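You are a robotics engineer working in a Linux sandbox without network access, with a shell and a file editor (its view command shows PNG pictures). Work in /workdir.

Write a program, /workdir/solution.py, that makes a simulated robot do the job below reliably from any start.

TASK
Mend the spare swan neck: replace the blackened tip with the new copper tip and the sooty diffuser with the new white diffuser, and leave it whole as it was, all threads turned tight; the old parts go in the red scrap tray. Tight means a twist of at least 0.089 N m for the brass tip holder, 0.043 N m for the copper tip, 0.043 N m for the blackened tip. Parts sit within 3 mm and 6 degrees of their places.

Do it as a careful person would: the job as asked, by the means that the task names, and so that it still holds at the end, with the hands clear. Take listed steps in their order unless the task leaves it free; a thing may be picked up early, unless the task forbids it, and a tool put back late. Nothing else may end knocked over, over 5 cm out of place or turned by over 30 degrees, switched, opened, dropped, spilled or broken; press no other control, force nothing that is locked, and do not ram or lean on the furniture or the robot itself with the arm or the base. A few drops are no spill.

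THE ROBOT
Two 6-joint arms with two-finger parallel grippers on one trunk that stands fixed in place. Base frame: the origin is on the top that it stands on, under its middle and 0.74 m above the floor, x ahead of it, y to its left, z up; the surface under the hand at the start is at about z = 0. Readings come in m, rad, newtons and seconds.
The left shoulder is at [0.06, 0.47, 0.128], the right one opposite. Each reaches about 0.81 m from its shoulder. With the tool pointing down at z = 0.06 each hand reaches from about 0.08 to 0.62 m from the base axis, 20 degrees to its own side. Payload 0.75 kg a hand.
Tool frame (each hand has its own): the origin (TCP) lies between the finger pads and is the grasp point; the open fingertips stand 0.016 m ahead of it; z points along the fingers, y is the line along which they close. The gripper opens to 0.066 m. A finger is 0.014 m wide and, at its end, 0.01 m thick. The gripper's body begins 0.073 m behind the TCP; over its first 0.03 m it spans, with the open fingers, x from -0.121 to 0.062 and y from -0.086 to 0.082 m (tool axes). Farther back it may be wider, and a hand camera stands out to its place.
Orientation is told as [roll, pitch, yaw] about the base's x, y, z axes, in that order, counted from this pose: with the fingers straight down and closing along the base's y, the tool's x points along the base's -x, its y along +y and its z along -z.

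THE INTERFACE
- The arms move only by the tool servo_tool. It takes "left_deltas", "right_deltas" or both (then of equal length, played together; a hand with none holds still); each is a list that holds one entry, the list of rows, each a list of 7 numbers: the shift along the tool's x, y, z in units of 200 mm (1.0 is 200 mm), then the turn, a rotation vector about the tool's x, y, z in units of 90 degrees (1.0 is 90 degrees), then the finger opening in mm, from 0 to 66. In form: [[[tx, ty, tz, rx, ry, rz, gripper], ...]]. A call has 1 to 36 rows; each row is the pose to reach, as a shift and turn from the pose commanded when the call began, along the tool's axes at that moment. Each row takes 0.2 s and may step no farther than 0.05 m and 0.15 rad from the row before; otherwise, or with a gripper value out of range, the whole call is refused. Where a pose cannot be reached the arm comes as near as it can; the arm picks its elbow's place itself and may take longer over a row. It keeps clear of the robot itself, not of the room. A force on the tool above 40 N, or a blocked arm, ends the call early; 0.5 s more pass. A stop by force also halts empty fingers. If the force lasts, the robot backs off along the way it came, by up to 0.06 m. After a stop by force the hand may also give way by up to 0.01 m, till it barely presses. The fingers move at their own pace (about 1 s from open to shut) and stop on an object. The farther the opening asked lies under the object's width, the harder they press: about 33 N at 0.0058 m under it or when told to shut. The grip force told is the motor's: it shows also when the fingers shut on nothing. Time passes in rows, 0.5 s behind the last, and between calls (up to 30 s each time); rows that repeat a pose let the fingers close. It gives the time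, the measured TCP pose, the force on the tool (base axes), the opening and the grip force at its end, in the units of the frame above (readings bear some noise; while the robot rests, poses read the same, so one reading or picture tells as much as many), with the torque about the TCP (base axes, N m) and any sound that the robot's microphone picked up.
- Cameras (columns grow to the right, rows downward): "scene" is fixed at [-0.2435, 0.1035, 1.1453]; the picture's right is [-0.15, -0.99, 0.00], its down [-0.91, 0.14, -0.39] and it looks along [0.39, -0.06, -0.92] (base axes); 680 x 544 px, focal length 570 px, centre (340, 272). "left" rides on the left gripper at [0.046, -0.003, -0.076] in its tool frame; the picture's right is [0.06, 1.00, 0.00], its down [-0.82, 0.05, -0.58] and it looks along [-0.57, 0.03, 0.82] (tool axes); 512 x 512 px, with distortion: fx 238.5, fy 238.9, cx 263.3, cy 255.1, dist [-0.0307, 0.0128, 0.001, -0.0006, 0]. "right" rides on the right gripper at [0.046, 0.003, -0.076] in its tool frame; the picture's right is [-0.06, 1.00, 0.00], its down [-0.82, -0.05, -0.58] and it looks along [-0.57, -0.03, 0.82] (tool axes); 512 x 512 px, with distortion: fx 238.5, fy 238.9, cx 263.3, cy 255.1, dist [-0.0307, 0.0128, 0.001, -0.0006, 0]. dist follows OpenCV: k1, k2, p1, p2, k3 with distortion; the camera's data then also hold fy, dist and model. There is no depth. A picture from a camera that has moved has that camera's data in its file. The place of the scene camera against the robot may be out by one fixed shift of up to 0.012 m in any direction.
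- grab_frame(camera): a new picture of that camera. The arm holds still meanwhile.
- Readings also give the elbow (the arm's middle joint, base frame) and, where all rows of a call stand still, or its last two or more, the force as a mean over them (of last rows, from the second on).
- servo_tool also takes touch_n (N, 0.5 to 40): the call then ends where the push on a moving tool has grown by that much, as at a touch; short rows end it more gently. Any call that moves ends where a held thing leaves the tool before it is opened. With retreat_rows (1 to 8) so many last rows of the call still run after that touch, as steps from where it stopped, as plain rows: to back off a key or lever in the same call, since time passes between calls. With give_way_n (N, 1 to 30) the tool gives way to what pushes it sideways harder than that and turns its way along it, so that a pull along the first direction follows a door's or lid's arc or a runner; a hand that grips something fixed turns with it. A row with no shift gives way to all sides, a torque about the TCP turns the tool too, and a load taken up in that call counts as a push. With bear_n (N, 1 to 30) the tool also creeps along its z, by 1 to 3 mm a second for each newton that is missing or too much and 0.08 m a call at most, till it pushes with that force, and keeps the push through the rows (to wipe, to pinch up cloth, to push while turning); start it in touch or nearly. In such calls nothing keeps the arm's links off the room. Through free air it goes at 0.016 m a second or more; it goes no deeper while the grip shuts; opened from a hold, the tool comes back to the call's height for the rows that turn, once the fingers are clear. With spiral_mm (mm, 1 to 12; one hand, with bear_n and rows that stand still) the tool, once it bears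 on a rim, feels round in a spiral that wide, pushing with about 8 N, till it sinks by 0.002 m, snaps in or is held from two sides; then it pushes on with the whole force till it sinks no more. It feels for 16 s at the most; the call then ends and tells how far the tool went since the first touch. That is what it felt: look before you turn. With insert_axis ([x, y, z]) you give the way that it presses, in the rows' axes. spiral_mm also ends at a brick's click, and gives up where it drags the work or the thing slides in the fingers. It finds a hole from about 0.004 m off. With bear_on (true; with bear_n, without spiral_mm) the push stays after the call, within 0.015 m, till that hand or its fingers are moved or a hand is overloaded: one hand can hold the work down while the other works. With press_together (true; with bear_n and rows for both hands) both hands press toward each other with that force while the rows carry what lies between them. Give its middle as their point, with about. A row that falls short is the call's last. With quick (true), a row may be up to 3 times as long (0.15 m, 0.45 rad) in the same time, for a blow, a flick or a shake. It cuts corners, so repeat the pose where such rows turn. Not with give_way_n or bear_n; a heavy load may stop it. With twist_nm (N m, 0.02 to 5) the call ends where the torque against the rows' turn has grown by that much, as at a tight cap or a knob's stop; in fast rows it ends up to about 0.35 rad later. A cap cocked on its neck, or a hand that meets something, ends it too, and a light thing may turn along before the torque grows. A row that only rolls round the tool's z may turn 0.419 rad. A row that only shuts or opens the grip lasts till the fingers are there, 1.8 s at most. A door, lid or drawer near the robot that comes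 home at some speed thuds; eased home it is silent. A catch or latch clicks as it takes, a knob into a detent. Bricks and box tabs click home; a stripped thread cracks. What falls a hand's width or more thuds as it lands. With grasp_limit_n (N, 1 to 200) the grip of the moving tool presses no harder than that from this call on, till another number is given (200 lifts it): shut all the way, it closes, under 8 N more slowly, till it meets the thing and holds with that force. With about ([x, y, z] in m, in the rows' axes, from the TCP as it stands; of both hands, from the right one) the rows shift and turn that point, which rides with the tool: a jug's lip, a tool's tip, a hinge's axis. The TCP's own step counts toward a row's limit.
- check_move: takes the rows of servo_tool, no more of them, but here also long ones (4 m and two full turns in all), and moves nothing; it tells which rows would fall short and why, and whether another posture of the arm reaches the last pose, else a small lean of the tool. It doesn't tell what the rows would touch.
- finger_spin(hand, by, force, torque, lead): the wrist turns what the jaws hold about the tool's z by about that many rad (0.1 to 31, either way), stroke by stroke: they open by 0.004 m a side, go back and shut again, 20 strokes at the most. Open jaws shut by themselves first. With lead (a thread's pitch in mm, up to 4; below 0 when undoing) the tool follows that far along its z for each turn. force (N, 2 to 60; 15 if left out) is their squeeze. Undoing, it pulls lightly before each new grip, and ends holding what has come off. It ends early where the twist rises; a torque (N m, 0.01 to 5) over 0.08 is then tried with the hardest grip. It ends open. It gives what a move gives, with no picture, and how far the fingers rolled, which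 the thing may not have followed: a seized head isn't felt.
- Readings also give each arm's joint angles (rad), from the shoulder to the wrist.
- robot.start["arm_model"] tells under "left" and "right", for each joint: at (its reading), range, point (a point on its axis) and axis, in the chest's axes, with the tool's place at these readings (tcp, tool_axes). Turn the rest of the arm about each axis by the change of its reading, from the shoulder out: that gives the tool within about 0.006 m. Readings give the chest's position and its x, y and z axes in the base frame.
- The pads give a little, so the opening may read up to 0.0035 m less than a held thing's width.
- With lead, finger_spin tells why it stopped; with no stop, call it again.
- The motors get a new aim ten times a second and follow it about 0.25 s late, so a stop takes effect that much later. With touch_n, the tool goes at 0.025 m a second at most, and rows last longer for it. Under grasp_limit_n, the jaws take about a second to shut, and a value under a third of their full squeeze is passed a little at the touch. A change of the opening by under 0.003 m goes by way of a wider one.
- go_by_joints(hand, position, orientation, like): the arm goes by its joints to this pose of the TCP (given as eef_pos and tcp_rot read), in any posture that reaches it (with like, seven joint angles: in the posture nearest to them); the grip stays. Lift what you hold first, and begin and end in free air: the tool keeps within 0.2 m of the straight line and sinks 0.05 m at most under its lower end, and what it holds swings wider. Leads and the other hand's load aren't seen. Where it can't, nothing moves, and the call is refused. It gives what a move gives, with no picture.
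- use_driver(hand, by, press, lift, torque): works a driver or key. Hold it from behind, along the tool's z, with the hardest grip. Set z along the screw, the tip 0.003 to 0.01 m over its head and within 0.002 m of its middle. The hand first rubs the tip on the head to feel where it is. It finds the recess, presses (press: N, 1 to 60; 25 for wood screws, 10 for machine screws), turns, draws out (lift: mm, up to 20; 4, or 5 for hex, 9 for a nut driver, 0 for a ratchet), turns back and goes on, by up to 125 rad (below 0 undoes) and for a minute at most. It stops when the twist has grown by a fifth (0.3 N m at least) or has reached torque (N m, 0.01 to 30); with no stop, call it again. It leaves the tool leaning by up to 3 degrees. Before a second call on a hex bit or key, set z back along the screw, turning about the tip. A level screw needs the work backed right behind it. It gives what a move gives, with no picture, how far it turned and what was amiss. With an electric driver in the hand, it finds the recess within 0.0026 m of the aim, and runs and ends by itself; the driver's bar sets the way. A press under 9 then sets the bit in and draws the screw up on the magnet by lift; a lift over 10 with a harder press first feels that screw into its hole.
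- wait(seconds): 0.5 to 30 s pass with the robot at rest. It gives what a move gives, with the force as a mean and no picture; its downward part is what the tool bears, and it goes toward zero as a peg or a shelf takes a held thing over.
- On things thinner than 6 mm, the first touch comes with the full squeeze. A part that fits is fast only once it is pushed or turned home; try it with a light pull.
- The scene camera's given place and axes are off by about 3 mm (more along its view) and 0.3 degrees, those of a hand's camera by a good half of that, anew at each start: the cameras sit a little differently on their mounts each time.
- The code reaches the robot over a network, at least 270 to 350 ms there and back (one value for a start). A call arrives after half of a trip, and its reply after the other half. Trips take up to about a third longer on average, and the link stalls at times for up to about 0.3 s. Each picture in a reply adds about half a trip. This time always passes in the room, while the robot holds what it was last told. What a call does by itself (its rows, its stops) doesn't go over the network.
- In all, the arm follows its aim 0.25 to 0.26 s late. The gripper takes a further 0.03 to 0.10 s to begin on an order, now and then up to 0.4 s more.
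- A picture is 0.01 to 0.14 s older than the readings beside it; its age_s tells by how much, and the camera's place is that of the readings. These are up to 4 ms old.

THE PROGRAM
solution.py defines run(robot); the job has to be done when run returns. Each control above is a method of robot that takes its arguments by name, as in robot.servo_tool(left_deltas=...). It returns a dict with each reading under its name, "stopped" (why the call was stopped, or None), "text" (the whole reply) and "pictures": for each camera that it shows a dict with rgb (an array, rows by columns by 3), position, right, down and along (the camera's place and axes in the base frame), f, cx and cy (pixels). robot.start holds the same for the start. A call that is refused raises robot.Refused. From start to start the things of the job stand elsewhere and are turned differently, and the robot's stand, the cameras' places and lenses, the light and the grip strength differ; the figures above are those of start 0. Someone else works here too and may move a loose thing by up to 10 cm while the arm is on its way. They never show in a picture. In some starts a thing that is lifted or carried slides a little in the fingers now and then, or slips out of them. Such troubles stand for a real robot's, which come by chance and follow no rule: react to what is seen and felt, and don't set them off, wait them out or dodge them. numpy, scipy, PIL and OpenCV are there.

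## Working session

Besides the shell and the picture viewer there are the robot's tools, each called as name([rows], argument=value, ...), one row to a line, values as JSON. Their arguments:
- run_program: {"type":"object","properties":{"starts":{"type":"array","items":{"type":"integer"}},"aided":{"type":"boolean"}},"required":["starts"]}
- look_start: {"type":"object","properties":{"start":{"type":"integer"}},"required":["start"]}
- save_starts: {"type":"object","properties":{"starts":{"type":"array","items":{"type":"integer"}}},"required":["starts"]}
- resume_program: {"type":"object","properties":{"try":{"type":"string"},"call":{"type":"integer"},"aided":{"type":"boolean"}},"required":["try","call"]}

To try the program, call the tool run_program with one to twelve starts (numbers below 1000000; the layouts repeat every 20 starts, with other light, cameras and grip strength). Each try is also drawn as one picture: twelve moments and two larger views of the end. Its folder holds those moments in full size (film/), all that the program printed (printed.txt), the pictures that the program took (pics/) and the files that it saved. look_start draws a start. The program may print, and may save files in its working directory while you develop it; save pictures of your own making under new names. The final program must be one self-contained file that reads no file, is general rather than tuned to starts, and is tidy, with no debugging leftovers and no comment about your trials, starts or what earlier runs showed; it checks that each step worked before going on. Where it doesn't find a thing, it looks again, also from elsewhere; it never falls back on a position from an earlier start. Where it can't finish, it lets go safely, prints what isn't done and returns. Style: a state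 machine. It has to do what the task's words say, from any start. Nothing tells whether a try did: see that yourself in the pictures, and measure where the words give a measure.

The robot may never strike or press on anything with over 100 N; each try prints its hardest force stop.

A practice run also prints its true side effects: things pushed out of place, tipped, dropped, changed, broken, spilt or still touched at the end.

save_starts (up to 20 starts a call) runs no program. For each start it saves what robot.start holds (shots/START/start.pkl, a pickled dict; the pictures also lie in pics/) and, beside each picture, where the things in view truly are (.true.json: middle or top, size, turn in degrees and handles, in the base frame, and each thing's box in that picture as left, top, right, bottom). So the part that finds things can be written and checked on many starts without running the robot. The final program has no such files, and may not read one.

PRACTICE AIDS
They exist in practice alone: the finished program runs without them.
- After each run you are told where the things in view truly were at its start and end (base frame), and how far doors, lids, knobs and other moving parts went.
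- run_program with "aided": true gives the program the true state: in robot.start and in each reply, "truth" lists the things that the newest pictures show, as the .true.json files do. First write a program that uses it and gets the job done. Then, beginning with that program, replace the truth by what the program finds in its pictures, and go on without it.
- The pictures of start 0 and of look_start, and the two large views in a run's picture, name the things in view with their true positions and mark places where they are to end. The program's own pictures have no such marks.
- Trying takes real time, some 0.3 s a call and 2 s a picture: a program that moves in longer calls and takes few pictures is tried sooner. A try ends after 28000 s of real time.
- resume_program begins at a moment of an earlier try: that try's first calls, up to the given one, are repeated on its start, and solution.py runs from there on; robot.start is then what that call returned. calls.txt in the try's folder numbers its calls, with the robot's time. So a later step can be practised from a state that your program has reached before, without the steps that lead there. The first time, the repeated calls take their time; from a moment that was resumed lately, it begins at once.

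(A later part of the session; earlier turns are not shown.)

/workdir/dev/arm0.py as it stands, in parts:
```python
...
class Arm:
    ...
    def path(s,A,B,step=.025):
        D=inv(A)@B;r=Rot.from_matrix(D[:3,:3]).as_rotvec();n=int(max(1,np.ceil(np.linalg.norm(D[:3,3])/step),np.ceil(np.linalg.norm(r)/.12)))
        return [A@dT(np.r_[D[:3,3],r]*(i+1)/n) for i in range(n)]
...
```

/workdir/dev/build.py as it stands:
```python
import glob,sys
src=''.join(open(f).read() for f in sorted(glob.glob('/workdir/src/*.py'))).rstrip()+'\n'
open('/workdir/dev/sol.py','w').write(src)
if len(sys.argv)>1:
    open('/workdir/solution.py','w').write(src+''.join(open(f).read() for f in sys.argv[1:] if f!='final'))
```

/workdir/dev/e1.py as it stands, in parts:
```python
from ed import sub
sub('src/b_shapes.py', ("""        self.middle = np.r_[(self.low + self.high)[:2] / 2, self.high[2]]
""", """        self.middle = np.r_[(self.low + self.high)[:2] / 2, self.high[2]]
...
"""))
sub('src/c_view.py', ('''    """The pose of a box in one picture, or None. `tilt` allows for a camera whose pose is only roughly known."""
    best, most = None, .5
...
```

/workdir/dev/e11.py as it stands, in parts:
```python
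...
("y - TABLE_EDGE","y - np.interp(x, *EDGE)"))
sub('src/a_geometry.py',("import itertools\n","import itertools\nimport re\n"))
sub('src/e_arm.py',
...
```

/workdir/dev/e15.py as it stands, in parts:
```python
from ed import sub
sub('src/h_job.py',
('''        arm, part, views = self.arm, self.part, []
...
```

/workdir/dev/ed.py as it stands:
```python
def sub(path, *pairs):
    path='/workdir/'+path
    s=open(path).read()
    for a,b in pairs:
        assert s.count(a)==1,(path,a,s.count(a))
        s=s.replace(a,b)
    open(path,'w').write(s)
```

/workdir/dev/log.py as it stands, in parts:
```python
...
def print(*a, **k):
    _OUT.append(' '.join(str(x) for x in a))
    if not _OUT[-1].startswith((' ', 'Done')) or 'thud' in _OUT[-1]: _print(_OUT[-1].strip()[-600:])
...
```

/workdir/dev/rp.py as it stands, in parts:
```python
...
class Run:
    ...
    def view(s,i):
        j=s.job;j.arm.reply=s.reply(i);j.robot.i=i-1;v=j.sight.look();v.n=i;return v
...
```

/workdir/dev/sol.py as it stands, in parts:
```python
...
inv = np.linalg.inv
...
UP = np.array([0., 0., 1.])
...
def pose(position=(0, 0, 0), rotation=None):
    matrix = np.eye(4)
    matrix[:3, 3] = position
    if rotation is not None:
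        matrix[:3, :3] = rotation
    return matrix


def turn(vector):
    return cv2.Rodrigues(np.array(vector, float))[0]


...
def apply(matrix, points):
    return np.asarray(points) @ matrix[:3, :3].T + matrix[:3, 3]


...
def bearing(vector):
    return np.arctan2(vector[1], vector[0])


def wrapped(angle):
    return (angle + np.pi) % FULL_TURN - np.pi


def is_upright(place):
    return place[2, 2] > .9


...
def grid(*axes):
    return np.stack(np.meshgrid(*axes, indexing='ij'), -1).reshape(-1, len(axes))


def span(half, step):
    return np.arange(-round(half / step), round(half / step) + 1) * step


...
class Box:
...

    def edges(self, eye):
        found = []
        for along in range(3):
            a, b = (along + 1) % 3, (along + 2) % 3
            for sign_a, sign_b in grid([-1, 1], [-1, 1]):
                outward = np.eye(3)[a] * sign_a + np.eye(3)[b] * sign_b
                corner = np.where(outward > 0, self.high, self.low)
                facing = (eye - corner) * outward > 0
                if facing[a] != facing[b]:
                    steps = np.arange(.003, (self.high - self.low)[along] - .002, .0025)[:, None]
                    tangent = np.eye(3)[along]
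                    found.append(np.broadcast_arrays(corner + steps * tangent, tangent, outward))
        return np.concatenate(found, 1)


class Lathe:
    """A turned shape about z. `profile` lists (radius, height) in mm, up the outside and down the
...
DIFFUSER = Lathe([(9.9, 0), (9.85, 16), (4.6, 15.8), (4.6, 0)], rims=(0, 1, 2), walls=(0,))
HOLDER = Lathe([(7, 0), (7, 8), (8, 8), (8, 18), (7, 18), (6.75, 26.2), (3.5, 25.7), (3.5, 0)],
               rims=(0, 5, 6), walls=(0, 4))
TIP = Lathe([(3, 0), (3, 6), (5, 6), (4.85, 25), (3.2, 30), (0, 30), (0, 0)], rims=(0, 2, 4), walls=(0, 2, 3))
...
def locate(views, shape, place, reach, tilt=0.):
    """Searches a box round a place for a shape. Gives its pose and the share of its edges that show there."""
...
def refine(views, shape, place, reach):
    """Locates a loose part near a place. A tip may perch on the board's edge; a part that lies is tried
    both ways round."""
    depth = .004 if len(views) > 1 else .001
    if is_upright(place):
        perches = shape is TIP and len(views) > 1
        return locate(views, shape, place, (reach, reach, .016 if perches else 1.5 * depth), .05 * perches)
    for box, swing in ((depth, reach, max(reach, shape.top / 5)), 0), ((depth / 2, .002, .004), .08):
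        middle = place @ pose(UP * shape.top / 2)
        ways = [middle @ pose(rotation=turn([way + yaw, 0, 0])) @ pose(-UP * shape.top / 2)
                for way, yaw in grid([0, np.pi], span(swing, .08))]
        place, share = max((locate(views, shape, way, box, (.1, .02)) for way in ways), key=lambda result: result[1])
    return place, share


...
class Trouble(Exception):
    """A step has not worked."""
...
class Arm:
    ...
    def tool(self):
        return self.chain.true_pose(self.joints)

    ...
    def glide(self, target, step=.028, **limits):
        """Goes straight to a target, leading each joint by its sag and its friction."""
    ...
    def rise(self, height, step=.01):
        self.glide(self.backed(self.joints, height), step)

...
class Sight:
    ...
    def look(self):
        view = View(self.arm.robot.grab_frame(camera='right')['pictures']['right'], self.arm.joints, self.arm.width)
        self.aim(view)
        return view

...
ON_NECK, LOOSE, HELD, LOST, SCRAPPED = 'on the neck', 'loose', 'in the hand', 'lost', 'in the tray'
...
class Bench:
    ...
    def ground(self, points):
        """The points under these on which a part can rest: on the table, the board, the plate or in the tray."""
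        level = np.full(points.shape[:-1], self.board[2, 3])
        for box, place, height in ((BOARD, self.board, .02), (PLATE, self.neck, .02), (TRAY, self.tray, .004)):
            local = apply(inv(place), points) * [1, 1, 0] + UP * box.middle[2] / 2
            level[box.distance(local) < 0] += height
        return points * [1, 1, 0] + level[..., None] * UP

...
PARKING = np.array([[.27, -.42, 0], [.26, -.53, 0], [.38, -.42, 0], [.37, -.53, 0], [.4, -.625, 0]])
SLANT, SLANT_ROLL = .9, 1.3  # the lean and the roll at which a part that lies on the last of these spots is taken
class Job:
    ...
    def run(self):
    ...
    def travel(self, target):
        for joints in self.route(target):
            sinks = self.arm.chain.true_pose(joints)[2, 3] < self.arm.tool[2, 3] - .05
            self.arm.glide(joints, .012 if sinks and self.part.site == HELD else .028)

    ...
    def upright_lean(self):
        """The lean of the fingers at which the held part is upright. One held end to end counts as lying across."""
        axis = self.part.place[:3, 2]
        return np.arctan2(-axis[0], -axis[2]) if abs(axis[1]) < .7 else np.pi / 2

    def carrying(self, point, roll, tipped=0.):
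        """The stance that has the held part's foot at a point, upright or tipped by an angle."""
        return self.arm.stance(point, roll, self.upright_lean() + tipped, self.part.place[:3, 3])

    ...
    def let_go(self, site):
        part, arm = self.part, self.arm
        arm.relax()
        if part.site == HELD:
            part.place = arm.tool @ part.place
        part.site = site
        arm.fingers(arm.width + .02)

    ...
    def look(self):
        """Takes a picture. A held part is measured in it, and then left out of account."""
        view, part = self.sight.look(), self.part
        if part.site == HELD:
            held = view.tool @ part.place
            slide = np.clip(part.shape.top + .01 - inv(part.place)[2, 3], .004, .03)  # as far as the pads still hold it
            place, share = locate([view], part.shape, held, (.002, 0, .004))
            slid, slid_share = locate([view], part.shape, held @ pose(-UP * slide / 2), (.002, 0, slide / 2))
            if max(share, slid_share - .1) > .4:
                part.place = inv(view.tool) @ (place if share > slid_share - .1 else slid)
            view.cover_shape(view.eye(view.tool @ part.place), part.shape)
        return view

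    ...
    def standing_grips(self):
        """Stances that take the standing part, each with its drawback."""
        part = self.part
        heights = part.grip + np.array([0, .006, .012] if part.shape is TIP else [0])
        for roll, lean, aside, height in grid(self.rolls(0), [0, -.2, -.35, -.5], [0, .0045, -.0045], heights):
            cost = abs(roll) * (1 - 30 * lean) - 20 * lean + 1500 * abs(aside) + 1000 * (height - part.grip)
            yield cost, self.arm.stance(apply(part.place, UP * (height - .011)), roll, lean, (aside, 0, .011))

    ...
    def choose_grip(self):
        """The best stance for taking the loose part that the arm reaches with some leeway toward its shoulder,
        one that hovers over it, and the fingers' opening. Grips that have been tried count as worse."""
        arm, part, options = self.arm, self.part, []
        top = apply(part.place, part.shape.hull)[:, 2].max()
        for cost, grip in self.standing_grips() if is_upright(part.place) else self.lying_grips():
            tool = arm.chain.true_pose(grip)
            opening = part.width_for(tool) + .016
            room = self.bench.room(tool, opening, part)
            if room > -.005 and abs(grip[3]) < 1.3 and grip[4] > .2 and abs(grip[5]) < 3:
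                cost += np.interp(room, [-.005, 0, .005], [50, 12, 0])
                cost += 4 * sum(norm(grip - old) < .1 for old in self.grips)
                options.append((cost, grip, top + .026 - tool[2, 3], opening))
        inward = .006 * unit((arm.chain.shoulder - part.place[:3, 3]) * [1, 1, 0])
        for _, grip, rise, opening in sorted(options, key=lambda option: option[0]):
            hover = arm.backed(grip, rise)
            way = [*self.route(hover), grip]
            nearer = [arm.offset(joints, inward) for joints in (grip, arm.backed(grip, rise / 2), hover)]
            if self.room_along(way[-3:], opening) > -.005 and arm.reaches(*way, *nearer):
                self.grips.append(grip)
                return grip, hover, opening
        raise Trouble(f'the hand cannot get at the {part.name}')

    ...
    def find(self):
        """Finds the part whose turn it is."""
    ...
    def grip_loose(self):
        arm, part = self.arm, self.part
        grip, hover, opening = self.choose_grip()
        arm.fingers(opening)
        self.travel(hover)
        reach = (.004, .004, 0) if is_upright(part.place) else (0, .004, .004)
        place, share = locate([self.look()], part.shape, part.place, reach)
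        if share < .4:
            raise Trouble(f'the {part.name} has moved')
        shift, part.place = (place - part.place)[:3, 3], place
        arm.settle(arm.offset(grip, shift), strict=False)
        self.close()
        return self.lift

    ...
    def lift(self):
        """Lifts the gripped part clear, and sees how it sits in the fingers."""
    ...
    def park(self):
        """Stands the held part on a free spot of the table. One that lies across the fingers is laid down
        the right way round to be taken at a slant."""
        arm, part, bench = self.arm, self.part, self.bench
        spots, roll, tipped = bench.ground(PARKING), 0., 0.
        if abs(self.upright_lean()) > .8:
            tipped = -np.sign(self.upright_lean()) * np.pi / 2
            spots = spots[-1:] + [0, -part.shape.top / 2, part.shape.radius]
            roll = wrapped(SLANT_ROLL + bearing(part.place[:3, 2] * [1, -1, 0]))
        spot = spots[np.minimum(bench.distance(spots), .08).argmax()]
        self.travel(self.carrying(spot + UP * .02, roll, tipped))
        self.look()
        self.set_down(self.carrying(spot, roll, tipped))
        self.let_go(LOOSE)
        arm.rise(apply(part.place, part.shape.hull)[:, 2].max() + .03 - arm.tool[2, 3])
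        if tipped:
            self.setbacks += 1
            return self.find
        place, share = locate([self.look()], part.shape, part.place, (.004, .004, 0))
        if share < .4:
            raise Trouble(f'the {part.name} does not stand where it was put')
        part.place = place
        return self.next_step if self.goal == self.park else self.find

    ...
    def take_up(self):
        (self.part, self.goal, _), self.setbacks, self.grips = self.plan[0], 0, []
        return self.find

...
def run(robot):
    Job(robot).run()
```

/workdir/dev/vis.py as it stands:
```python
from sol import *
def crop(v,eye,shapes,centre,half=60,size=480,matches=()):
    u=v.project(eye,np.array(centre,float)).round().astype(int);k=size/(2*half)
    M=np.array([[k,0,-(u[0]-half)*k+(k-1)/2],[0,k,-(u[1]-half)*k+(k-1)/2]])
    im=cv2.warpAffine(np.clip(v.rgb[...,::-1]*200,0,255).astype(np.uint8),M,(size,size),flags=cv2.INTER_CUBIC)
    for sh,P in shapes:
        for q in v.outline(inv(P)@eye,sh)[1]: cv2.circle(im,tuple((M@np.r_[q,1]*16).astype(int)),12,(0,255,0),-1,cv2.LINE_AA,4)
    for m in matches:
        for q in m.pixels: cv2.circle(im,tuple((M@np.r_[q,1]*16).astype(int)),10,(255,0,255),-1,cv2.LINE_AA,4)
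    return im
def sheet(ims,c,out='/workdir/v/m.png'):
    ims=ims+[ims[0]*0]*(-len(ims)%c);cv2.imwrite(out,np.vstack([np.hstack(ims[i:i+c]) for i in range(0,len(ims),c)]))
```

resume_program(try="051_start668", call=245, aided=true)

```text
start 668: the program ran to its end; ended at 1327 s after 286 calls; force stops 1, the hardest at 40 N; side effects: none; picture: runs/053_start668/film.png
truly, at the start (base frame, m): swan neck holder middle [0.188, -0.036, 0.075], turned -65.0 degrees; white diffuser middle [0.158, -0.193, 0.028], turned -94.0 degrees; nickel gas shroud middle [0.199, -0.06, 0.154], turned -65.0 degrees; red scrap tray top [0.13, 0.143, 0.004], turned -92.0 degrees; spares board middle [0.156, -0.221, 0.013], turned -94.0 degrees; neck leaflet middle [0.454, -0.046, 0.133], turned -85.0 degrees
truly, at the end (base frame, m): swan neck holder middle [0.188, -0.036, 0.075], turned -65.0 degrees; white diffuser middle [0.199, -0.061, 0.136], turned -128.0 degrees; brass tip holder middle [0.398, -0.634, 0.008], turned -14.0 degrees; nickel gas shroud middle [0.271, -0.428, 0.042], turned -124.0 degrees; blackened tip middle [0.128, 0.154, 0.009], turned -6.0 degrees; sooty diffuser middle [0.128, 0.124, 0.012], turned -52.0 degrees; red scrap tray top [0.13, 0.145, 0.004], turned -92.0 degrees; spares board middle [0.156, -0.221, 0.013], turned -94.0 degrees; neck leaflet middle [0.454, -0.046, 0.133], turned -85.0 degrees
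dir [array([-0.8,  0.1,  0.7])]
find: the tip holder is not to be seen
screw: the thread of the tip holder has not caught
screw: the thread of the tip holder has not caught
park: the part has slipped out of the fingers
Not done: screw the holder on
cpu 103 calls 532 pics 115
```

```bash
cd /workdir; cut -c1-200 runs/053_start668/detail.txt | head -90
```

```text
    refine [254] at [ 259.8 -529.    -0.8] moved [-0.5  0.9  0.1] axis [ -0.3   0.2 100. ] share 0.88
  [254] t=598 -> grip_loose  tool [ 260.4 -530.2  140.3] w 0.0505 brass[ 258 -537   13]/-48/0
    grip 1 [-0.29, -0.21, 2.57, -0.07, 0.78, -1.02] z [-0.0, 0.0, -1.0] room 8.2
    grip_loose [258] at [ 260.4 -530.2   -0.8] moved [ 0.9 -1.   0. ] tilt [-0.2  0.1] share 0.96
  [260] t=609 -> lift  tool [ 260.2 -529.8   22.2] w 0.0140 brass[ 258 -537   13]/-48/0
    look [263] at [ 259.7 -529.4   25.2] moved [ 0.2 -0.   0.1] tilt [-0.2  0. ] share 0.87
  [263] t=614 -> deliver  tool [ 259.6 -529.5   48. ] w 0.0140 
dir [array([-0.8,  0.1,  0.7])]
    shows_on_neck [279] at [190.4 -54.5 139.8] moved [ 1.5  1.2 -4.8] tilt [-0.  0.] share 0.21
    candidates [283] [([328.0, -498.0, -2.0], [-0.0, 0.0, 1.0]), ([327.0, -498.0, -2.0], [0.0, 0.0, 1.0]), ([322.0, -503.0, 6.0], [0.9, 0.5, 0.0])]
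    refine [289] at [ 326.9 -498.6    1.6] moved [-0.6 -0.9  3.8] axis [  0.   0. 100.] share 0.47
    candidates [292] [([327.0, -498.0, -2.0], [-0.0, 0.0, 1.0]), ([327.0, -497.0, -2.0], [-0.0, -0.0, 1.0]), ([323.0, -492.0, 6.0], [0.8, -0.6, 0.0])]
    candidates [295] [([138.0, 29.0, 5.0], [0.2, 1.0, 0.0]), ([151.0, 27.0, 5.0], [-0.2, 1.0, 0.0])]
    refine [301] at [147.6  26.9   6.3] moved [ 9.8 -2.   0.9] axis [18.8 98.2  1. ] share 0.28
    refine [308] at [152.4  30.4   6.1] moved [1.1 3.5 0.8] axis [-27.   96.3   1.1] share 0.43
    candidates [311] [([146.0, 49.0, 6.0], [-0.3, 0.9, 0.0]), ([144.0, 52.0, 6.0], [-0.7, 0.7, 0.0]), ([122.0, 48.0, 6.0], [0.9, 0.5, 0.0])]
    refine [317] at [149.8  59.8   5.6] moved [ 4.3 11.3 -0.1] axis [-30.9  95.1   0.7] share 0.27
    candidates [320] []
    candidates [322] [([326.0, -499.0, -2.0], [0.0, 0.0, 1.0]), ([325.0, -499.0, -2.0], [0.0, 0.0, 1.0]), ([319.0, -496.0, 5.0], [1.0, -0.3, 0.0])]
    candidates [324] [([327.0, -498.0, -2.0], [0.0, 0.0, 1.0]), ([328.0, -498.0, -2.0], [0.0, -0.0, 1.0]), ([328.0, -504.0, 6.0], [0.2, 1.0, -0.0])]
    candidates [326] [([127.0, 49.0, 6.0], [0.7, 0.7, 0.0]), ([139.0, 44.0, 6.0], [-0.6, 0.8, -0.0]), ([139.0, 44.0, 6.0], [-0.6, 0.8, 0.0])]
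    refine [332] at [145.1  81.    7. ] moved [18.  31.7  1.4] axis [-73.3 -68.1  -0. ] share 0.22
    forced flip
    candidates [336] [([326.0, -498.0, -2.0], [0.0, 0.0, 1.0]), ([326.0, -498.0, -2.0], [0.0, 0.0, 1.0])]
    candidates [338] [([326.0, -498.0, -2.0], [0.0, 0.0, 1.0]), ([325.0, -498.0, -2.0], [0.0, 0.0, 1.0])]
    candidates [340] [([140.0, 54.0, 6.0], [0.6, -0.8, -0.0]), ([141.0, 55.0, 6.0], [0.4, -0.9, -0.0]), ([156.0, 33.0, 6.0], [-0.6, 0.8, 0.0])]
    refine [346] at [154.9  30.8   5.5] moved [ 14.8 -23.5  -0.2] axis [-65.3  75.7   1.5] share 0.39
    forced flip
    candidates [350] []
find: the tip holder is not to be seen
  [353] t=913 -> find  tool [ 201.3 -600.4  288.5] w 0.0617 brass[ 326 -508   13]/-83/180
    shows_on_neck [361] at [190.4 -54.1 139.5] moved [ 1.4  1.7 -5.1] tilt [-0.  0.] share 0.27
    candidates [365] [([328.0, -498.0, -2.0], [0.0, 0.0, 1.0]), ([328.0, -498.0, -2.0], [0.0, 0.0, 1.0]), ([322.0, -502.0, 6.0], [0.9, 0.3, 0.0])]
    refine [371] at [ 326.8 -498.6    1.6] moved [-0.8 -0.6  3.9] axis [  0.   0. 100.] share 0.56
  [371] t=962 -> grip_loose  tool [ 327.3 -498.4  140.8] w 0.0500 brass[ 326 -508   13]/-83/180
    grip 1 [-0.11, -0.03, 2.37, -0.07, 0.81, -0.09] z [-0.0, 0.0, -1.0] room 5.1
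    grip_loose [377] at [ 327.4 -499.3    1.6] moved [ 0.5 -0.7 -0. ] tilt [-0.  0.] share 0.52
  [380] t=980 -> lift  tool [ 327.6 -499.2   25. ] w 0.0141 brass[ 326 -508   13]/-95/180
    look [383] at [ 327.4 -499.3   27.2] moved [ 0.6 -0.  -0.6] tilt [ 0.1 -0.1] share 0.65
  [383] t=984 -> deliver  tool [ 327.2 -499.4   51.2] w 0.0141 
    look [387] at [188.  -54.7 214. ] moved [ 0.3 -0.  -0.1] tilt [-0.1  0.2] share 0.55
    look [392] at [188.9 -53.  155.4] moved [-0.4  0.  -2.7] tilt [ 0. -0.] share 0.48
    track_neck [392] at [188.5 -52.7  -1.9] moved [-0.7  0.3  0. ] tilt [-0.  0.] share 0.75
    look [394] at [188.  -53.1 151. ] moved [ 0.3  0.  -0.5] tilt [-0.1 -0.1] share 0.60
    track_neck [394] at [188.1 -52.7  -1.9] moved [-0.1 -0.3  0. ] tilt [-0.  0.] share 0.79
    lower left -3.2 calls 1 [False]
  [396] t=1013 -> screw  tool [188.7 -52.2 171.1] w 0.0141 
    pull True [167.1, 169.4]
    pull True [169.4, 172.9]
screw: the thread of the tip holder has not caught
  [403] t=1033 -> park  tool [188.2 -53.  198. ] w 0.0141 
    look [408] at [ 259.7 -530.1   18.4] moved [0.5 0.  1.1] tilt [ 0.2 -0.1] share 0.55
    set_down [28.5, 28.5, 26.5, 24.7, 24.0, 23.8, 23.7] [-5.2, 2.3, 28.3]
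    park [419] at [ 259.1 -529.5   -0.8] moved [-0.6 -0.2  0. ] tilt [-0.  -0.1] share 0.48
  [419] t=1065 -> find  tool [ 258.2 -529.3   55.6] w 0.0336 brass[ 257 -536   13]/-109/180
    refine [427] at [ 258.2 -528.2    1.1] moved [-0.9  1.4  2. ] axis [ -0.   -0.1 100. ] share 0.69
  [427] t=1082 -> grip_loose  tool [ 259.3 -529.9  139.4] w 0.0497 brass[ 257 -536   13]/-109/180
    grip 1 [-0.29, -0.22, 2.58, -0.07, 0.78, 0.02] z [-0.0, 0.0, -1.0] room 4.7
    grip_loose [433] at [ 258.6 -529.1    1.1] moved [ 0.6 -0.8  0. ] tilt [-0.  -0.1] share 0.53
  [437] t=1101 -> lift  tool [ 258.2 -528.9   23.6] w 0.0138 brass[ 257 -536   13]/-109/180
    look [440] at [ 258.9 -529.1   25.3] moved [ 0.7  0.  -0.9] tilt [-0.1  0.1] share 0.60
  [440] t=1106 -> deliver  tool [ 257.8 -528.7   48.6] w 0.0138 
    look [444] at [187.4 -54.4 214. ] moved [ 0.4 -0.  -0.2] tilt [0.2 0.2] share 0.54
    look [448] at [188.3 -53.9 154.9] moved [-0.1  0.  -2.8] tilt [-0.   0.1] share 0.54
    track_neck [448] at [188.6 -52.7  -1.9] moved [-0.6  0.6  0. ] tilt [-0.  0.] share 0.78
    look [453] at [188.3 -53.4 150.7] moved [ 0.2  0.  -0.4] tilt [0.1 0.2] share 0.57
    track_neck [453] at [188.1 -52.5  -1.9] moved [-0.4 -0.4  0. ] tilt [-0.  0.] share 0.76
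    lower left -3.4 calls 1 [False]
  [455] t=1139 -> screw  tool [189.3 -51.7 170.4] w 0.0138 
    pull True [166.4, 167.6]
    pull True [167.6, 171.7]
screw: the thread of the tip holder has not caught
  [462] t=1162 -> deliver  tool [187.8 -53.6 196.1] w 0.0138 
    look [466] at [187.6 -54.4 214.1] moved [ 0.7  0.  -0.7] tilt [-0.1  0.4] share 0.42
    look [470] at [188.1 -53.5 157.7] moved [ 0.1  0.  -0.3] tilt [0.  0.2] share 0.47
    track_neck [470] at [188.1 -52.9  -1.9] moved [-0.5 -0.   0. ] tilt [-0.  0.] share 0.78
    look [473] at [187.8 -53.9 150.6] moved [ 0.5  0.  -0.6] tilt [0.1 0.1] share 0.48
    track_neck [473] at [188.3 -52.8  -1.9] moved [-0.   0.2  0. ] tilt [-0.  0.] share 0.78
  [473] t=1187 -> park  tool [189.8 -51.7 178.8] w 0.0138 
park: the part has slipped out of the fingers
  [481] t=1212 -> find  tool [ 256.5 -529.   150.7] w 0.0259 brass[ 245 -547    8]/-33/93
    shows_on_neck [490] at [187.  -53.4 149.9] moved [-1.  -1.1  5.3] tilt [-0.  0.] share 0.21
    candidates [494] [([240.0, -549.0, 6.0], [0.5, 0.8, -0.0]), ([240.0, -549.0, 6.0], [0.5, 0.8, -0.0]), ([254.0, -526.0, 6.0], [-0.5, -0.9, 0.0])]
    refine [499] at [ 241.1 -550.3    6.5] moved [ 0.9 -1.4  0.9] axis [49.3 87.  -2.4] share 0.89
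  [499] t=1260 -> grip_loose  tool [ 247.1 -537.6  140.6] w 0.0500 brass[ 245 -547    8]/-33/93
    grip 1 [-0.35, -0.21, 2.61, -0.07, 0.74, 1.75] z [-0.0, 0.0, -1.0] room 2.0
    grip_loose [505] at [ 241.2 -552.     6.6] moved [-0.  -1.  -1.5] tilt [28.3 49.8] share 0.61
  [511] t=1287 -> lift  tool [ 248.5 -540.6   17.9] w 0.0154 brass[ 246 -547    8]/-33/94
    look [515] at [ 241.3 -551.6   33.3] moved [0.4 0.  0.1] tilt [28.4 49.7] share 0.77
  [515] t=1292 -> deliver  tool [ 247.9 -540.    44.3] w 0.0155 
```

View /workdir/runs/053_start668/fits0.png

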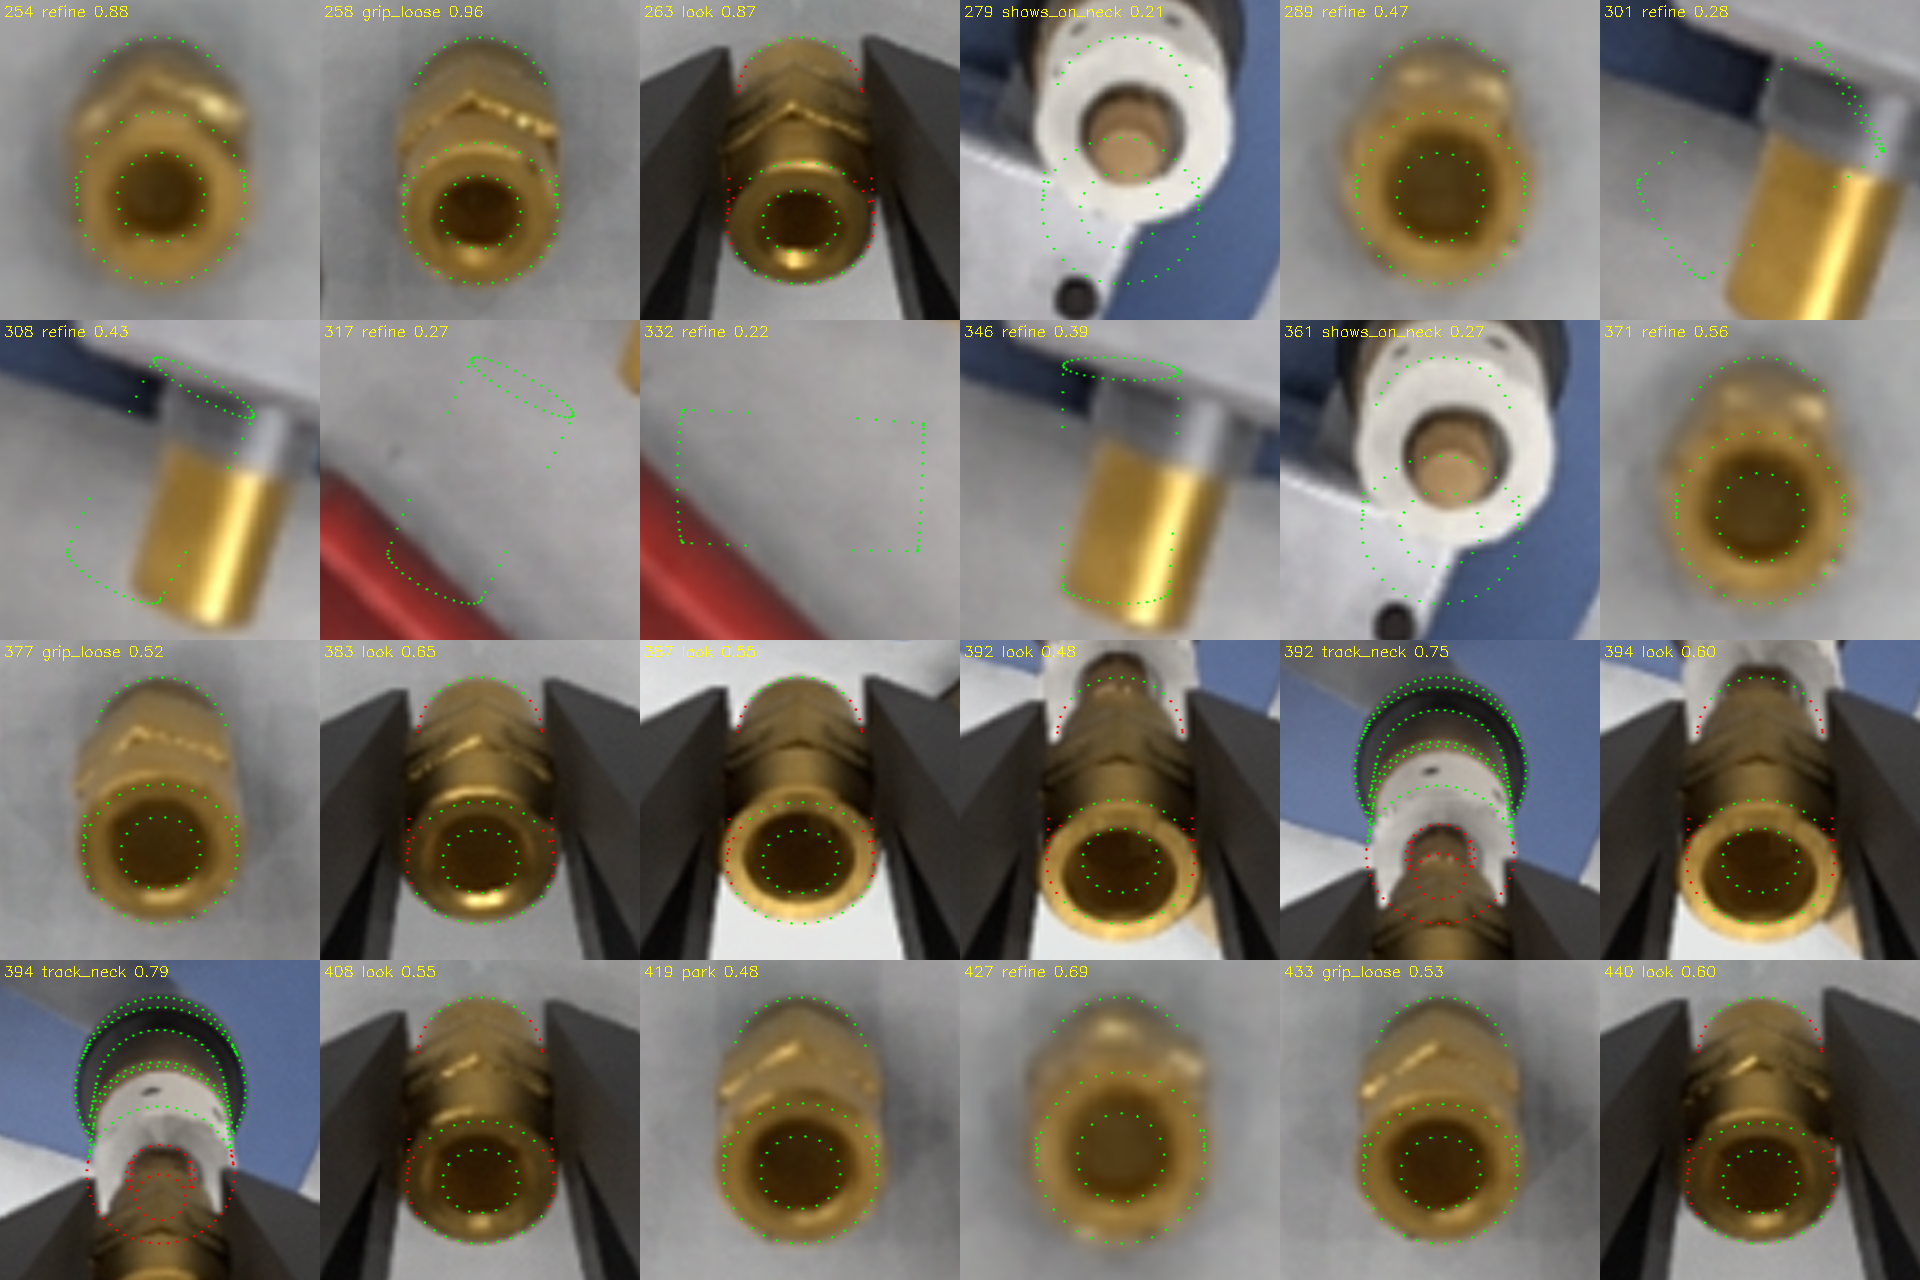

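```bash
cd /workdir; cut -c1-200 runs/053_start668/detail.txt | tail -n +91; ls runs/053_start668
```

```text
    look [519] at [ 399.7 -637.7   25.7] moved [ 0.  -0.   0.1] tilt [10.7 56.3] share 0.84
    set_down [18.7, 19.6, 18.0, 16.5, 16.3, 16.3] [-3.7, 3.0, 11.0]
  [528] t=1317 -> find  tool [ 400.8 -625.    46.7] w 0.0355 brass[ 398 -634    8]/-14/94
  [528] t=1317 -> withdraw  tool [ 400.8 -625.    46.7] w 0.0355 
Not done: screw the holder on
cpu 103 calls 532 pics 115
cal.pkl
calls.txt
detail.txt
film
film.png
fits.pkl
fits0.png
fits1.png
log.pkl
pics
printed.txt
snap.pkl
solution.py
```

```bash
cd /workdir/dev; cat > t65.py <<'E'
from rp import *
R=Run('053_start668');j=R.job
F=[f for f in R.F if f[3]==['HOLDER']]
print([(f[0],f[1]) for f in F])
def flipped(shape,P): return P@pose(UP*shape.top,turn([np.pi,0,0]))
data=[]
for f in F:
    if f[1][0] in (377,383,387,392,394,408,419,433,440,444,448,453,466,470,473):
        v=R.view(f[1][0]);v.camera=f[2][0];data.append((v,f[4]))
for ro,rb,zb in [(7,4.5,0),(7,4.8,0),(7,5,0),(7,5.2,0),(7,4.6,.5),(7,4.3,.5),(7,4.9,.3),(6.8,4.8,0),(7.2,4.8,0)]:
    H=Lathe([(ro,0),(7,8),(8,8),(8,18),(7,18),(6.75,26.2),(3.5,25.7),(3.5,13),(rb,13),(rb,zb)],rims=(0,5,6,9),walls=(0,4))
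    s=[locate([v],H,flipped(H,P),(.002,.002,.003))[1] for v,P in data]
    print(ro,rb,zb,np.round(s,2),np.mean(s).round(3))
print(np.round([locate([v],H,P,(.002,.002,.003))[1] for v,P in data],2))
E
python3 t65.py
```

```text
[('grip_loose', [258]), ('look', [263]), ('shows_on_neck', [275, 279]), ('shows_on_neck', [357, 361]), ('grip_loose', [377]), ('look', [383]), ('look', [387]), ('look', [392]), ('look', [394]), ('look', [408]), ('park', [419]), ('grip_loose', [433]), ('look', [440]), ('look', [444]), ('look', [448]), ('look', [453]), ('look', [466]), ('look', [470]), ('look', [473]), ('shows_on_neck', [486, 490]), ('grip_loose', [505]), ('look', [515]), ('look', [519])]
7 4.5 0 [0.76 0.69 0.56 0.45 0.43 0.71 0.76 0.78 0.65 0.53 0.46 0.25 0.42 0.43 0.43] 0.553
7 4.8 0 [0.85 0.75 0.75 0.67 0.67 0.72 0.71 0.78 0.66 0.67 0.38 0.58 0.63 0.44 0.42] 0.644
7 5 0 [0.84 0.84 0.95 0.84 0.86 0.82 0.69 0.77 0.8  0.89 0.78 0.84 0.89 0.8  0.44] 0.803
7 5.2 0 [0.78 0.79 0.91 0.82 0.84 0.77 0.6  0.68 0.73 0.89 0.81 0.81 0.82 0.75 0.67] 0.779
7 4.6 0.5 [0.89 0.75 0.55 0.58 0.42 0.75 0.81 0.87 0.77 0.5  0.36 0.41 0.44 0.42 0.38] 0.593
7 4.3 0.5 [0.87 0.85 0.51 0.46 0.32 0.9  0.65 0.86 0.84 0.5  0.29 0.38 0.48 0.42 0.45] 0.586
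7 4.9 0.3 [0.81 0.68 0.91 0.77 0.73 0.67 0.7  0.78 0.65 0.83 0.65 0.7  0.76 0.59 0.38] 0.707
6.8 4.8 0 [0.7  0.62 0.67 0.55 0.45 0.64 0.54 0.71 0.62 0.68 0.43 0.44 0.51 0.41 0.52] 0.566
7.2 4.8 0 [0.89 0.75 0.75 0.69 0.65 0.7  0.88 0.84 0.68 0.68 0.57 0.6  0.68 0.64 0.45] 0.695
[0.57 0.65 0.55 0.57 0.62 0.69 0.5  0.55 0.65 0.49 0.55 0.6  0.55 0.53 0.58]
```

```bash
cd /workdir/dev; cat > t66.py <<'E'
from rp import *
import glob
def flipped(shape,P): return P@pose(UP*shape.top,turn([np.pi,0,0]))
H=Lathe([(7.05,0),(7,8),(8,8),(8,18),(7,18),(6.75,26.2),(3.5,25.7),(3.5,13),(5,13),(5,0)],rims=(0,5,6,9),walls=(0,4))
for name in ['053_start668']+[os.path.basename(d) for d in sorted(glob.glob('/workdir/runs/05[01]*'))][::3]:
    R=Run(name);out=[]
    for f in R.F:
        if f[3]==['HOLDER'] and f[0] in('look','park','grip_loose'):
            v=R.view(f[1][0]);v.camera=f[2][0];P=f[4]
            reach=(.002,0,.004) if f[0]=='look' else (.003,.003,.001)
            a,b,c=(locate([v],S,Q,reach)[1] for S,Q in ((HOLDER,P),(H,P),(H,flipped(H,P))))
            out.append('%s%d %.0f/%.0f/%.0f'%(f[0][0],f[1][0],100*a,100*b,100*c))
    print(name,' '.join(out))
R=Run('053_start668')
for ids,at in (((251,254),[259.8,-529,-.8]),((286,289),[326.9,-498.6,-1]),((368,371),[326.9,-498.6,-1]),((424,427),[258.2,-528.2,-1])):
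    ids=[max(i for i in R.pics if i<ids[1]),ids[1]];vs=[R.view(i) for i in ids];P=pose(np.array(at)/1000)
    print(ids,[round(locate(vs,H,Q,(.01,.01,.006))[1],2) for Q in (P,flipped(H,P))])
E
python3 t66.py
```

```text
053_start668 g258 95/96/65 l263 87/87/62 g377 52/52/90 l383 65/65/82 l387 53/57/95 l392 49/51/86 l394 61/59/86 l408 62/65/78 p419 48/48/69 g433 53/53/78 l440 62/62/78 l444 54/54/89 l448 57/58/80 l453 61/59/85 l466 46/44/91 l470 49/45/83 l473 50/48/70 g505 61/63/59 l515 75/77/51 l519 84/84/57
050_start269 l175 75/75/54 l180 84/82/61 p193 92/92/52 g279 81/81/37 l285 88/88/59 l289 70/70/53 l295 60/60/54 l298 56/58/47
050_start332 l176 74/74/50 l180 87/87/51 p192 93/95/57 g278 93/92/30 l284 83/83/58 l287 65/62/51 l289 68/65/43 l295 67/62/49
050_start395 l170 83/81/53 l174 85/83/60 p187 94/95/52 g268 90/90/42 l275 83/83/53 l279 70/70/50 l283 76/78/49 l287 76/78/55
050_start458 l170 61/63/41 l170 72/72/43 l175 68/68/58 p186 92/90/32 g268 89/89/65 l277 78/80/63 l280 80/82/64 l286 78/78/56 l292 78/78/58
051_start521 l177 71/71/48 l182 83/83/52 p198 90/90/31 g282 75/75/56 l291 85/85/57 l295 70/66/54 l297 70/72/54 l300 70/70/54
051_start584 l179 75/75/53 l184 85/85/56 p195 86/89/53 g281 96/96/67 l286 74/74/58 l289 77/75/54 l291 73/73/55 l295 75/75/55
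051_start647 l168 62/62/45 l173 75/73/55 p185 94/93/53 g277 95/96/69 l283 87/79/59 l286 70/64/56 l289 79/79/52 l292 81/79/52
051_start710 l206 91/93/57 l210 81/81/58 l210 81/79/65 p220 90/90/37 g302 90/90/38 l309 81/80/56 g337 86/89/54 l344 81/79/61 l348 67/62/57 l351 73/73/52 l356 73/75/52
[252, 254] [np.float64(0.86), np.float64(0.47)]
[287, 289] [np.float64(0.47), np.float64(0.83)]
[369, 371] [np.float64(0.56), np.float64(0.77)]
[425, 427] [np.float64(0.63), np.float64(0.79)]
```

```bash
cd /workdir/dev; cat > e16.py <<'E'
from ed import sub
sub('src/a_geometry.py',('''def is_upright(place):
    return place[2, 2] > .9''','''def stands(place):
    return abs(place[2, 2]) > .9'''))
sub('src/b_shapes.py',
('''HOLDER = Lathe([(7, 0), (7, 8), (8, 8), (8, 18), (7, 18), (6.75, 26.2), (3.5, 25.7), (3.5, 0)],
               rims=(0, 5, 6), walls=(0, 4))''',
'''HOLDER = Lathe([(7.05, 0), (7, 8), (8, 8), (8, 18), (7, 18), (6.75, 26.2), (3.5, 25.7), (3.5, 13), (5, 13), (5, 0)],
               rims=(0, 5, 6, 9), walls=(0, 4))'''),
('''    def edges(self, eye):
        found = []
        for radius, height in self.profile[list(self.rims)]:''','''    def upended(self, place):
        return place @ pose(UP * self.top, turn([np.pi, 0, 0]))

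    def edges(self, eye):
        found = []
        for radius, height in self.profile[list(self.rims)]:'''))
sub('src/c_view.py',
('''    """Locates a loose part near a place. A tip may perch on the board's edge; a part that lies is tried
    both ways round."""
    depth = .004 if len(views) > 1 else .001
    if is_upright(place):
        perches = shape is TIP and len(views) > 1
        return locate(views, shape, place, (reach, reach, .016 if perches else 1.5 * depth), .05 * perches)
    for box, swing in ((depth, reach, max(reach, shape.top / 5)), 0), ((depth / 2, .002, .004), .08):
        middle = place @ pose(UP * shape.top / 2)
        ways = [middle @ pose(rotation=turn([way + yaw, 0, 0])) @ pose(-UP * shape.top / 2)
                for way, yaw in grid([0, np.pi], span(swing, .08))]
        place, share = max((locate(views, shape, way, box, (.1, .02)) for way in ways), key=lambda result: result[1])
    return place, share
''','''    """Locates a loose part near a place. A tip may perch on the board's edge, the holder may stand on its
    head, and a part that lies is tried both ways round."""
    depth = .004 if len(views) > 1 else .001
    if stands(place):
        perches = shape is TIP and len(views) > 1
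        box = reach, reach, .016 if perches else 1.5 * depth
        ways = [place, shape.upended(place)] if shape is HOLDER else [place]
        return max((locate(views, shape, way, box, .05 * perches) for way in ways), key=lambda result: result[1])
    for box, swing in ((depth, reach, max(reach, shape.top / 5)), 0), ((depth / 2, .002, .004), .08):
        middle, axis = place @ pose(UP * shape.top / 2), place[:3, 2]
        ways = [middle @ pose(rotation=turn([way + yaw, 0, 0])) @ pose(-UP * shape.top / 2)
                for way, yaw in grid([0, np.pi], span(swing, .08))]
        place, share = max((locate(views, shape, way, box, (.1, .02)) for way in ways),
                           key=lambda result: result[1] + .05 * (shape is HOLDER) * result[0][:3, 2] @ axis)
    return place, share
'''))
sub('src/h_job.py',
('''        return np.arctan2(-axis[0], -axis[2]) if abs(axis[1]) < .7 else np.pi / 2''',
'''        return wrapped(np.arctan2(-axis[0], -axis[2]) - .7) + .7 if abs(axis[1]) < .7 else np.pi / 2'''),
('''            place, share = locate([view], part.shape, held, (.002, 0, .004))
            slid, slid_share = locate([view], part.shape, held @ pose(-UP * slide / 2), (.002, 0, slide / 2))
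            if max(share, slid_share - .1) > .4:
                part.place = inv(view.tool) @ (place if share > slid_share - .1 else slid)
''','''            guesses, best = [(held, .004, 0), (held @ pose(-UP * slide / 2), slide / 2, .1)], .4
            if self.setbacks and part.shape is not DIFFUSER:
                guesses.append((part.shape.upended(held), .004, .1))
            for guess, reach, doubt in guesses:
                place, share = locate([view], part.shape, guess, (.002, 0, reach))
                if share - doubt > best:
                    part.place, best = inv(view.tool) @ place, share - doubt
'''),
('self.standing_grips() if is_upright(part.place)','self.standing_grips() if stands(part.place)'),
('(.004, .004, 0) if is_upright(part.place)','(.004, .004, 0) if stands(part.place)'),
('''        the right way round to be taken at a slant."""
        arm, part, bench = self.arm, self.part, self.bench
        spots, roll, tipped = bench.ground(PARKING), 0., 0.
        if abs(self.upright_lean()) > .8:
            tipped = -np.sign(self.upright_lean()) * np.pi / 2
            spots = spots[-1:] + [0, -part.shape.top / 2, part.shape.radius]
            roll = wrapped(SLANT_ROLL + bearing(part.place[:3, 2] * [1, -1, 0]))
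''','''        the right way round to be taken at a slant; one that is upside down is first just laid down."""
        arm, part, bench, shape = self.arm, self.part, self.bench, self.part.shape
        spots, lean, roll, tipped = bench.ground(PARKING), self.upright_lean(), 0., 0.
        if abs(lean) > .8:
            tipped = min(-np.sign(lean) * np.pi / 2, SLANT - lean)
            spots = spots[-1:] + [0, -shape.top / 2, shape.radius * abs(np.sin(tipped)) - shape.top * np.cos(tipped)]
            roll = SLANT_ROLL if lean > 2 else wrapped(SLANT_ROLL + bearing(part.place[:3, 2] * [1, -1, 0]))
'''),
('''        arm.rise(apply(part.place, part.shape.hull)[:, 2].max() + .03 - arm.tool[2, 3])''','''        arm.rise(apply(part.place, shape.hull)[:, 2].max() + .03 - arm.tool[2, 3])'''),
('''        place, share = locate([self.look()], part.shape, part.place, (.004, .004, 0))
        if share < .4:
            raise Trouble(f'the {part.name} does not stand''','''        place, share = locate([self.look()], shape, part.place, (.004, .004, 0))
        if share < .4:
            raise Trouble(f'the {part.name} does not stand'''),
)
E
python3 e16.py; grep -n is_upright ../src/*.py *.py | grep -v '^e[0-9]\|sol.py' | cut -c1-80; cd ..
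cat > dev/x6.py <<'E'

RESUME = ('051_start668', 245)
def main(job):
    b = job.bench; a = job.arm
    job.plan = job.plan[1:2] if job.plan[0][0] is not b.holder else job.plan[:1]
    job.take_up(); job.find(); job.grip_loose(); job.lift()
    spot = b.ground(np.array([[.36, -.5, 0]]))[0]
    job.travel(job.carrying(spot + UP * .03, 0, .8)); a.glide(job.carrying(spot + UP * .008, 0, .8), .003)
    job.let_go(LOST); a.rise(.05)
    job.survey = job.take_up; job.run()
E
python3 dev/build.py dev/log.py dev/x6.py; awk 'length>120' src/*.py
```

```text
t40.py:9:        if who=='refine' and is_upright(P):
t42.py:14:        if sh==['SHROUD'] and is_upright(P) and ns[0]<680 and share>.4
t43.py:7:        if isinstance(sh[0],str) and (who in ('look','shows_on_neck','p
x6.py:7:    if shape is HOLDER and len(views) > 1 and not is_upright(P):
```

resume_program(try="051_start668", call=245, aided=true)

```text
start 668: the program ran to its end; ended at 3423 s after 826 calls; force stops 0; side effects: tn holder on the floor; picture: runs/054_start668/film.png
truly, at the start (base frame, m): swan neck holder middle [0.188, -0.036, 0.075], turned -65.0 degrees; white diffuser middle [0.158, -0.193, 0.028], turned -94.0 degrees; nickel gas shroud middle [0.199, -0.06, 0.154], turned -65.0 degrees; red scrap tray top [0.13, 0.143, 0.004], turned -92.0 degrees; spares board middle [0.156, -0.221, 0.013], turned -94.0 degrees; neck leaflet middle [0.454, -0.046, 0.133], turned -85.0 degrees
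truly, at the end (base frame, m): swan neck holder middle [0.188, -0.036, 0.075], turned -65.0 degrees; white diffuser middle [0.199, -0.061, 0.136], turned -128.0 degrees; nickel gas shroud middle [0.271, -0.428, 0.042], turned -124.0 degrees; blackened tip middle [0.128, 0.154, 0.009], turned -6.0 degrees; sooty diffuser middle [0.128, 0.124, 0.012], turned -52.0 degrees; red scrap tray top [0.13, 0.145, 0.004], turned -92.0 degrees; spares board middle [0.156, -0.221, 0.013], turned -94.0 degrees; neck leaflet middle [0.454, -0.046, 0.133], turned -85.0 degrees
[351] heard: thud, thud, thud
park: the part has slipped out of the fingers
find: the tip holder is not to be seen
find: the tip holder is not to be seen
find: the tip holder is not to be seen
find: the tip holder is not to be seen
find: the tip holder is not to be seen
find: the tip holder is not to be seen
find: the tip holder is not to be seen
find: the tip holder is not to be seen
find: the tip holder is not to be seen
find: the tip holder is not to be seen
find: the tip holder is not to be seen
Not done: screw the holder on
cpu 714 calls 1072 pics 306
```

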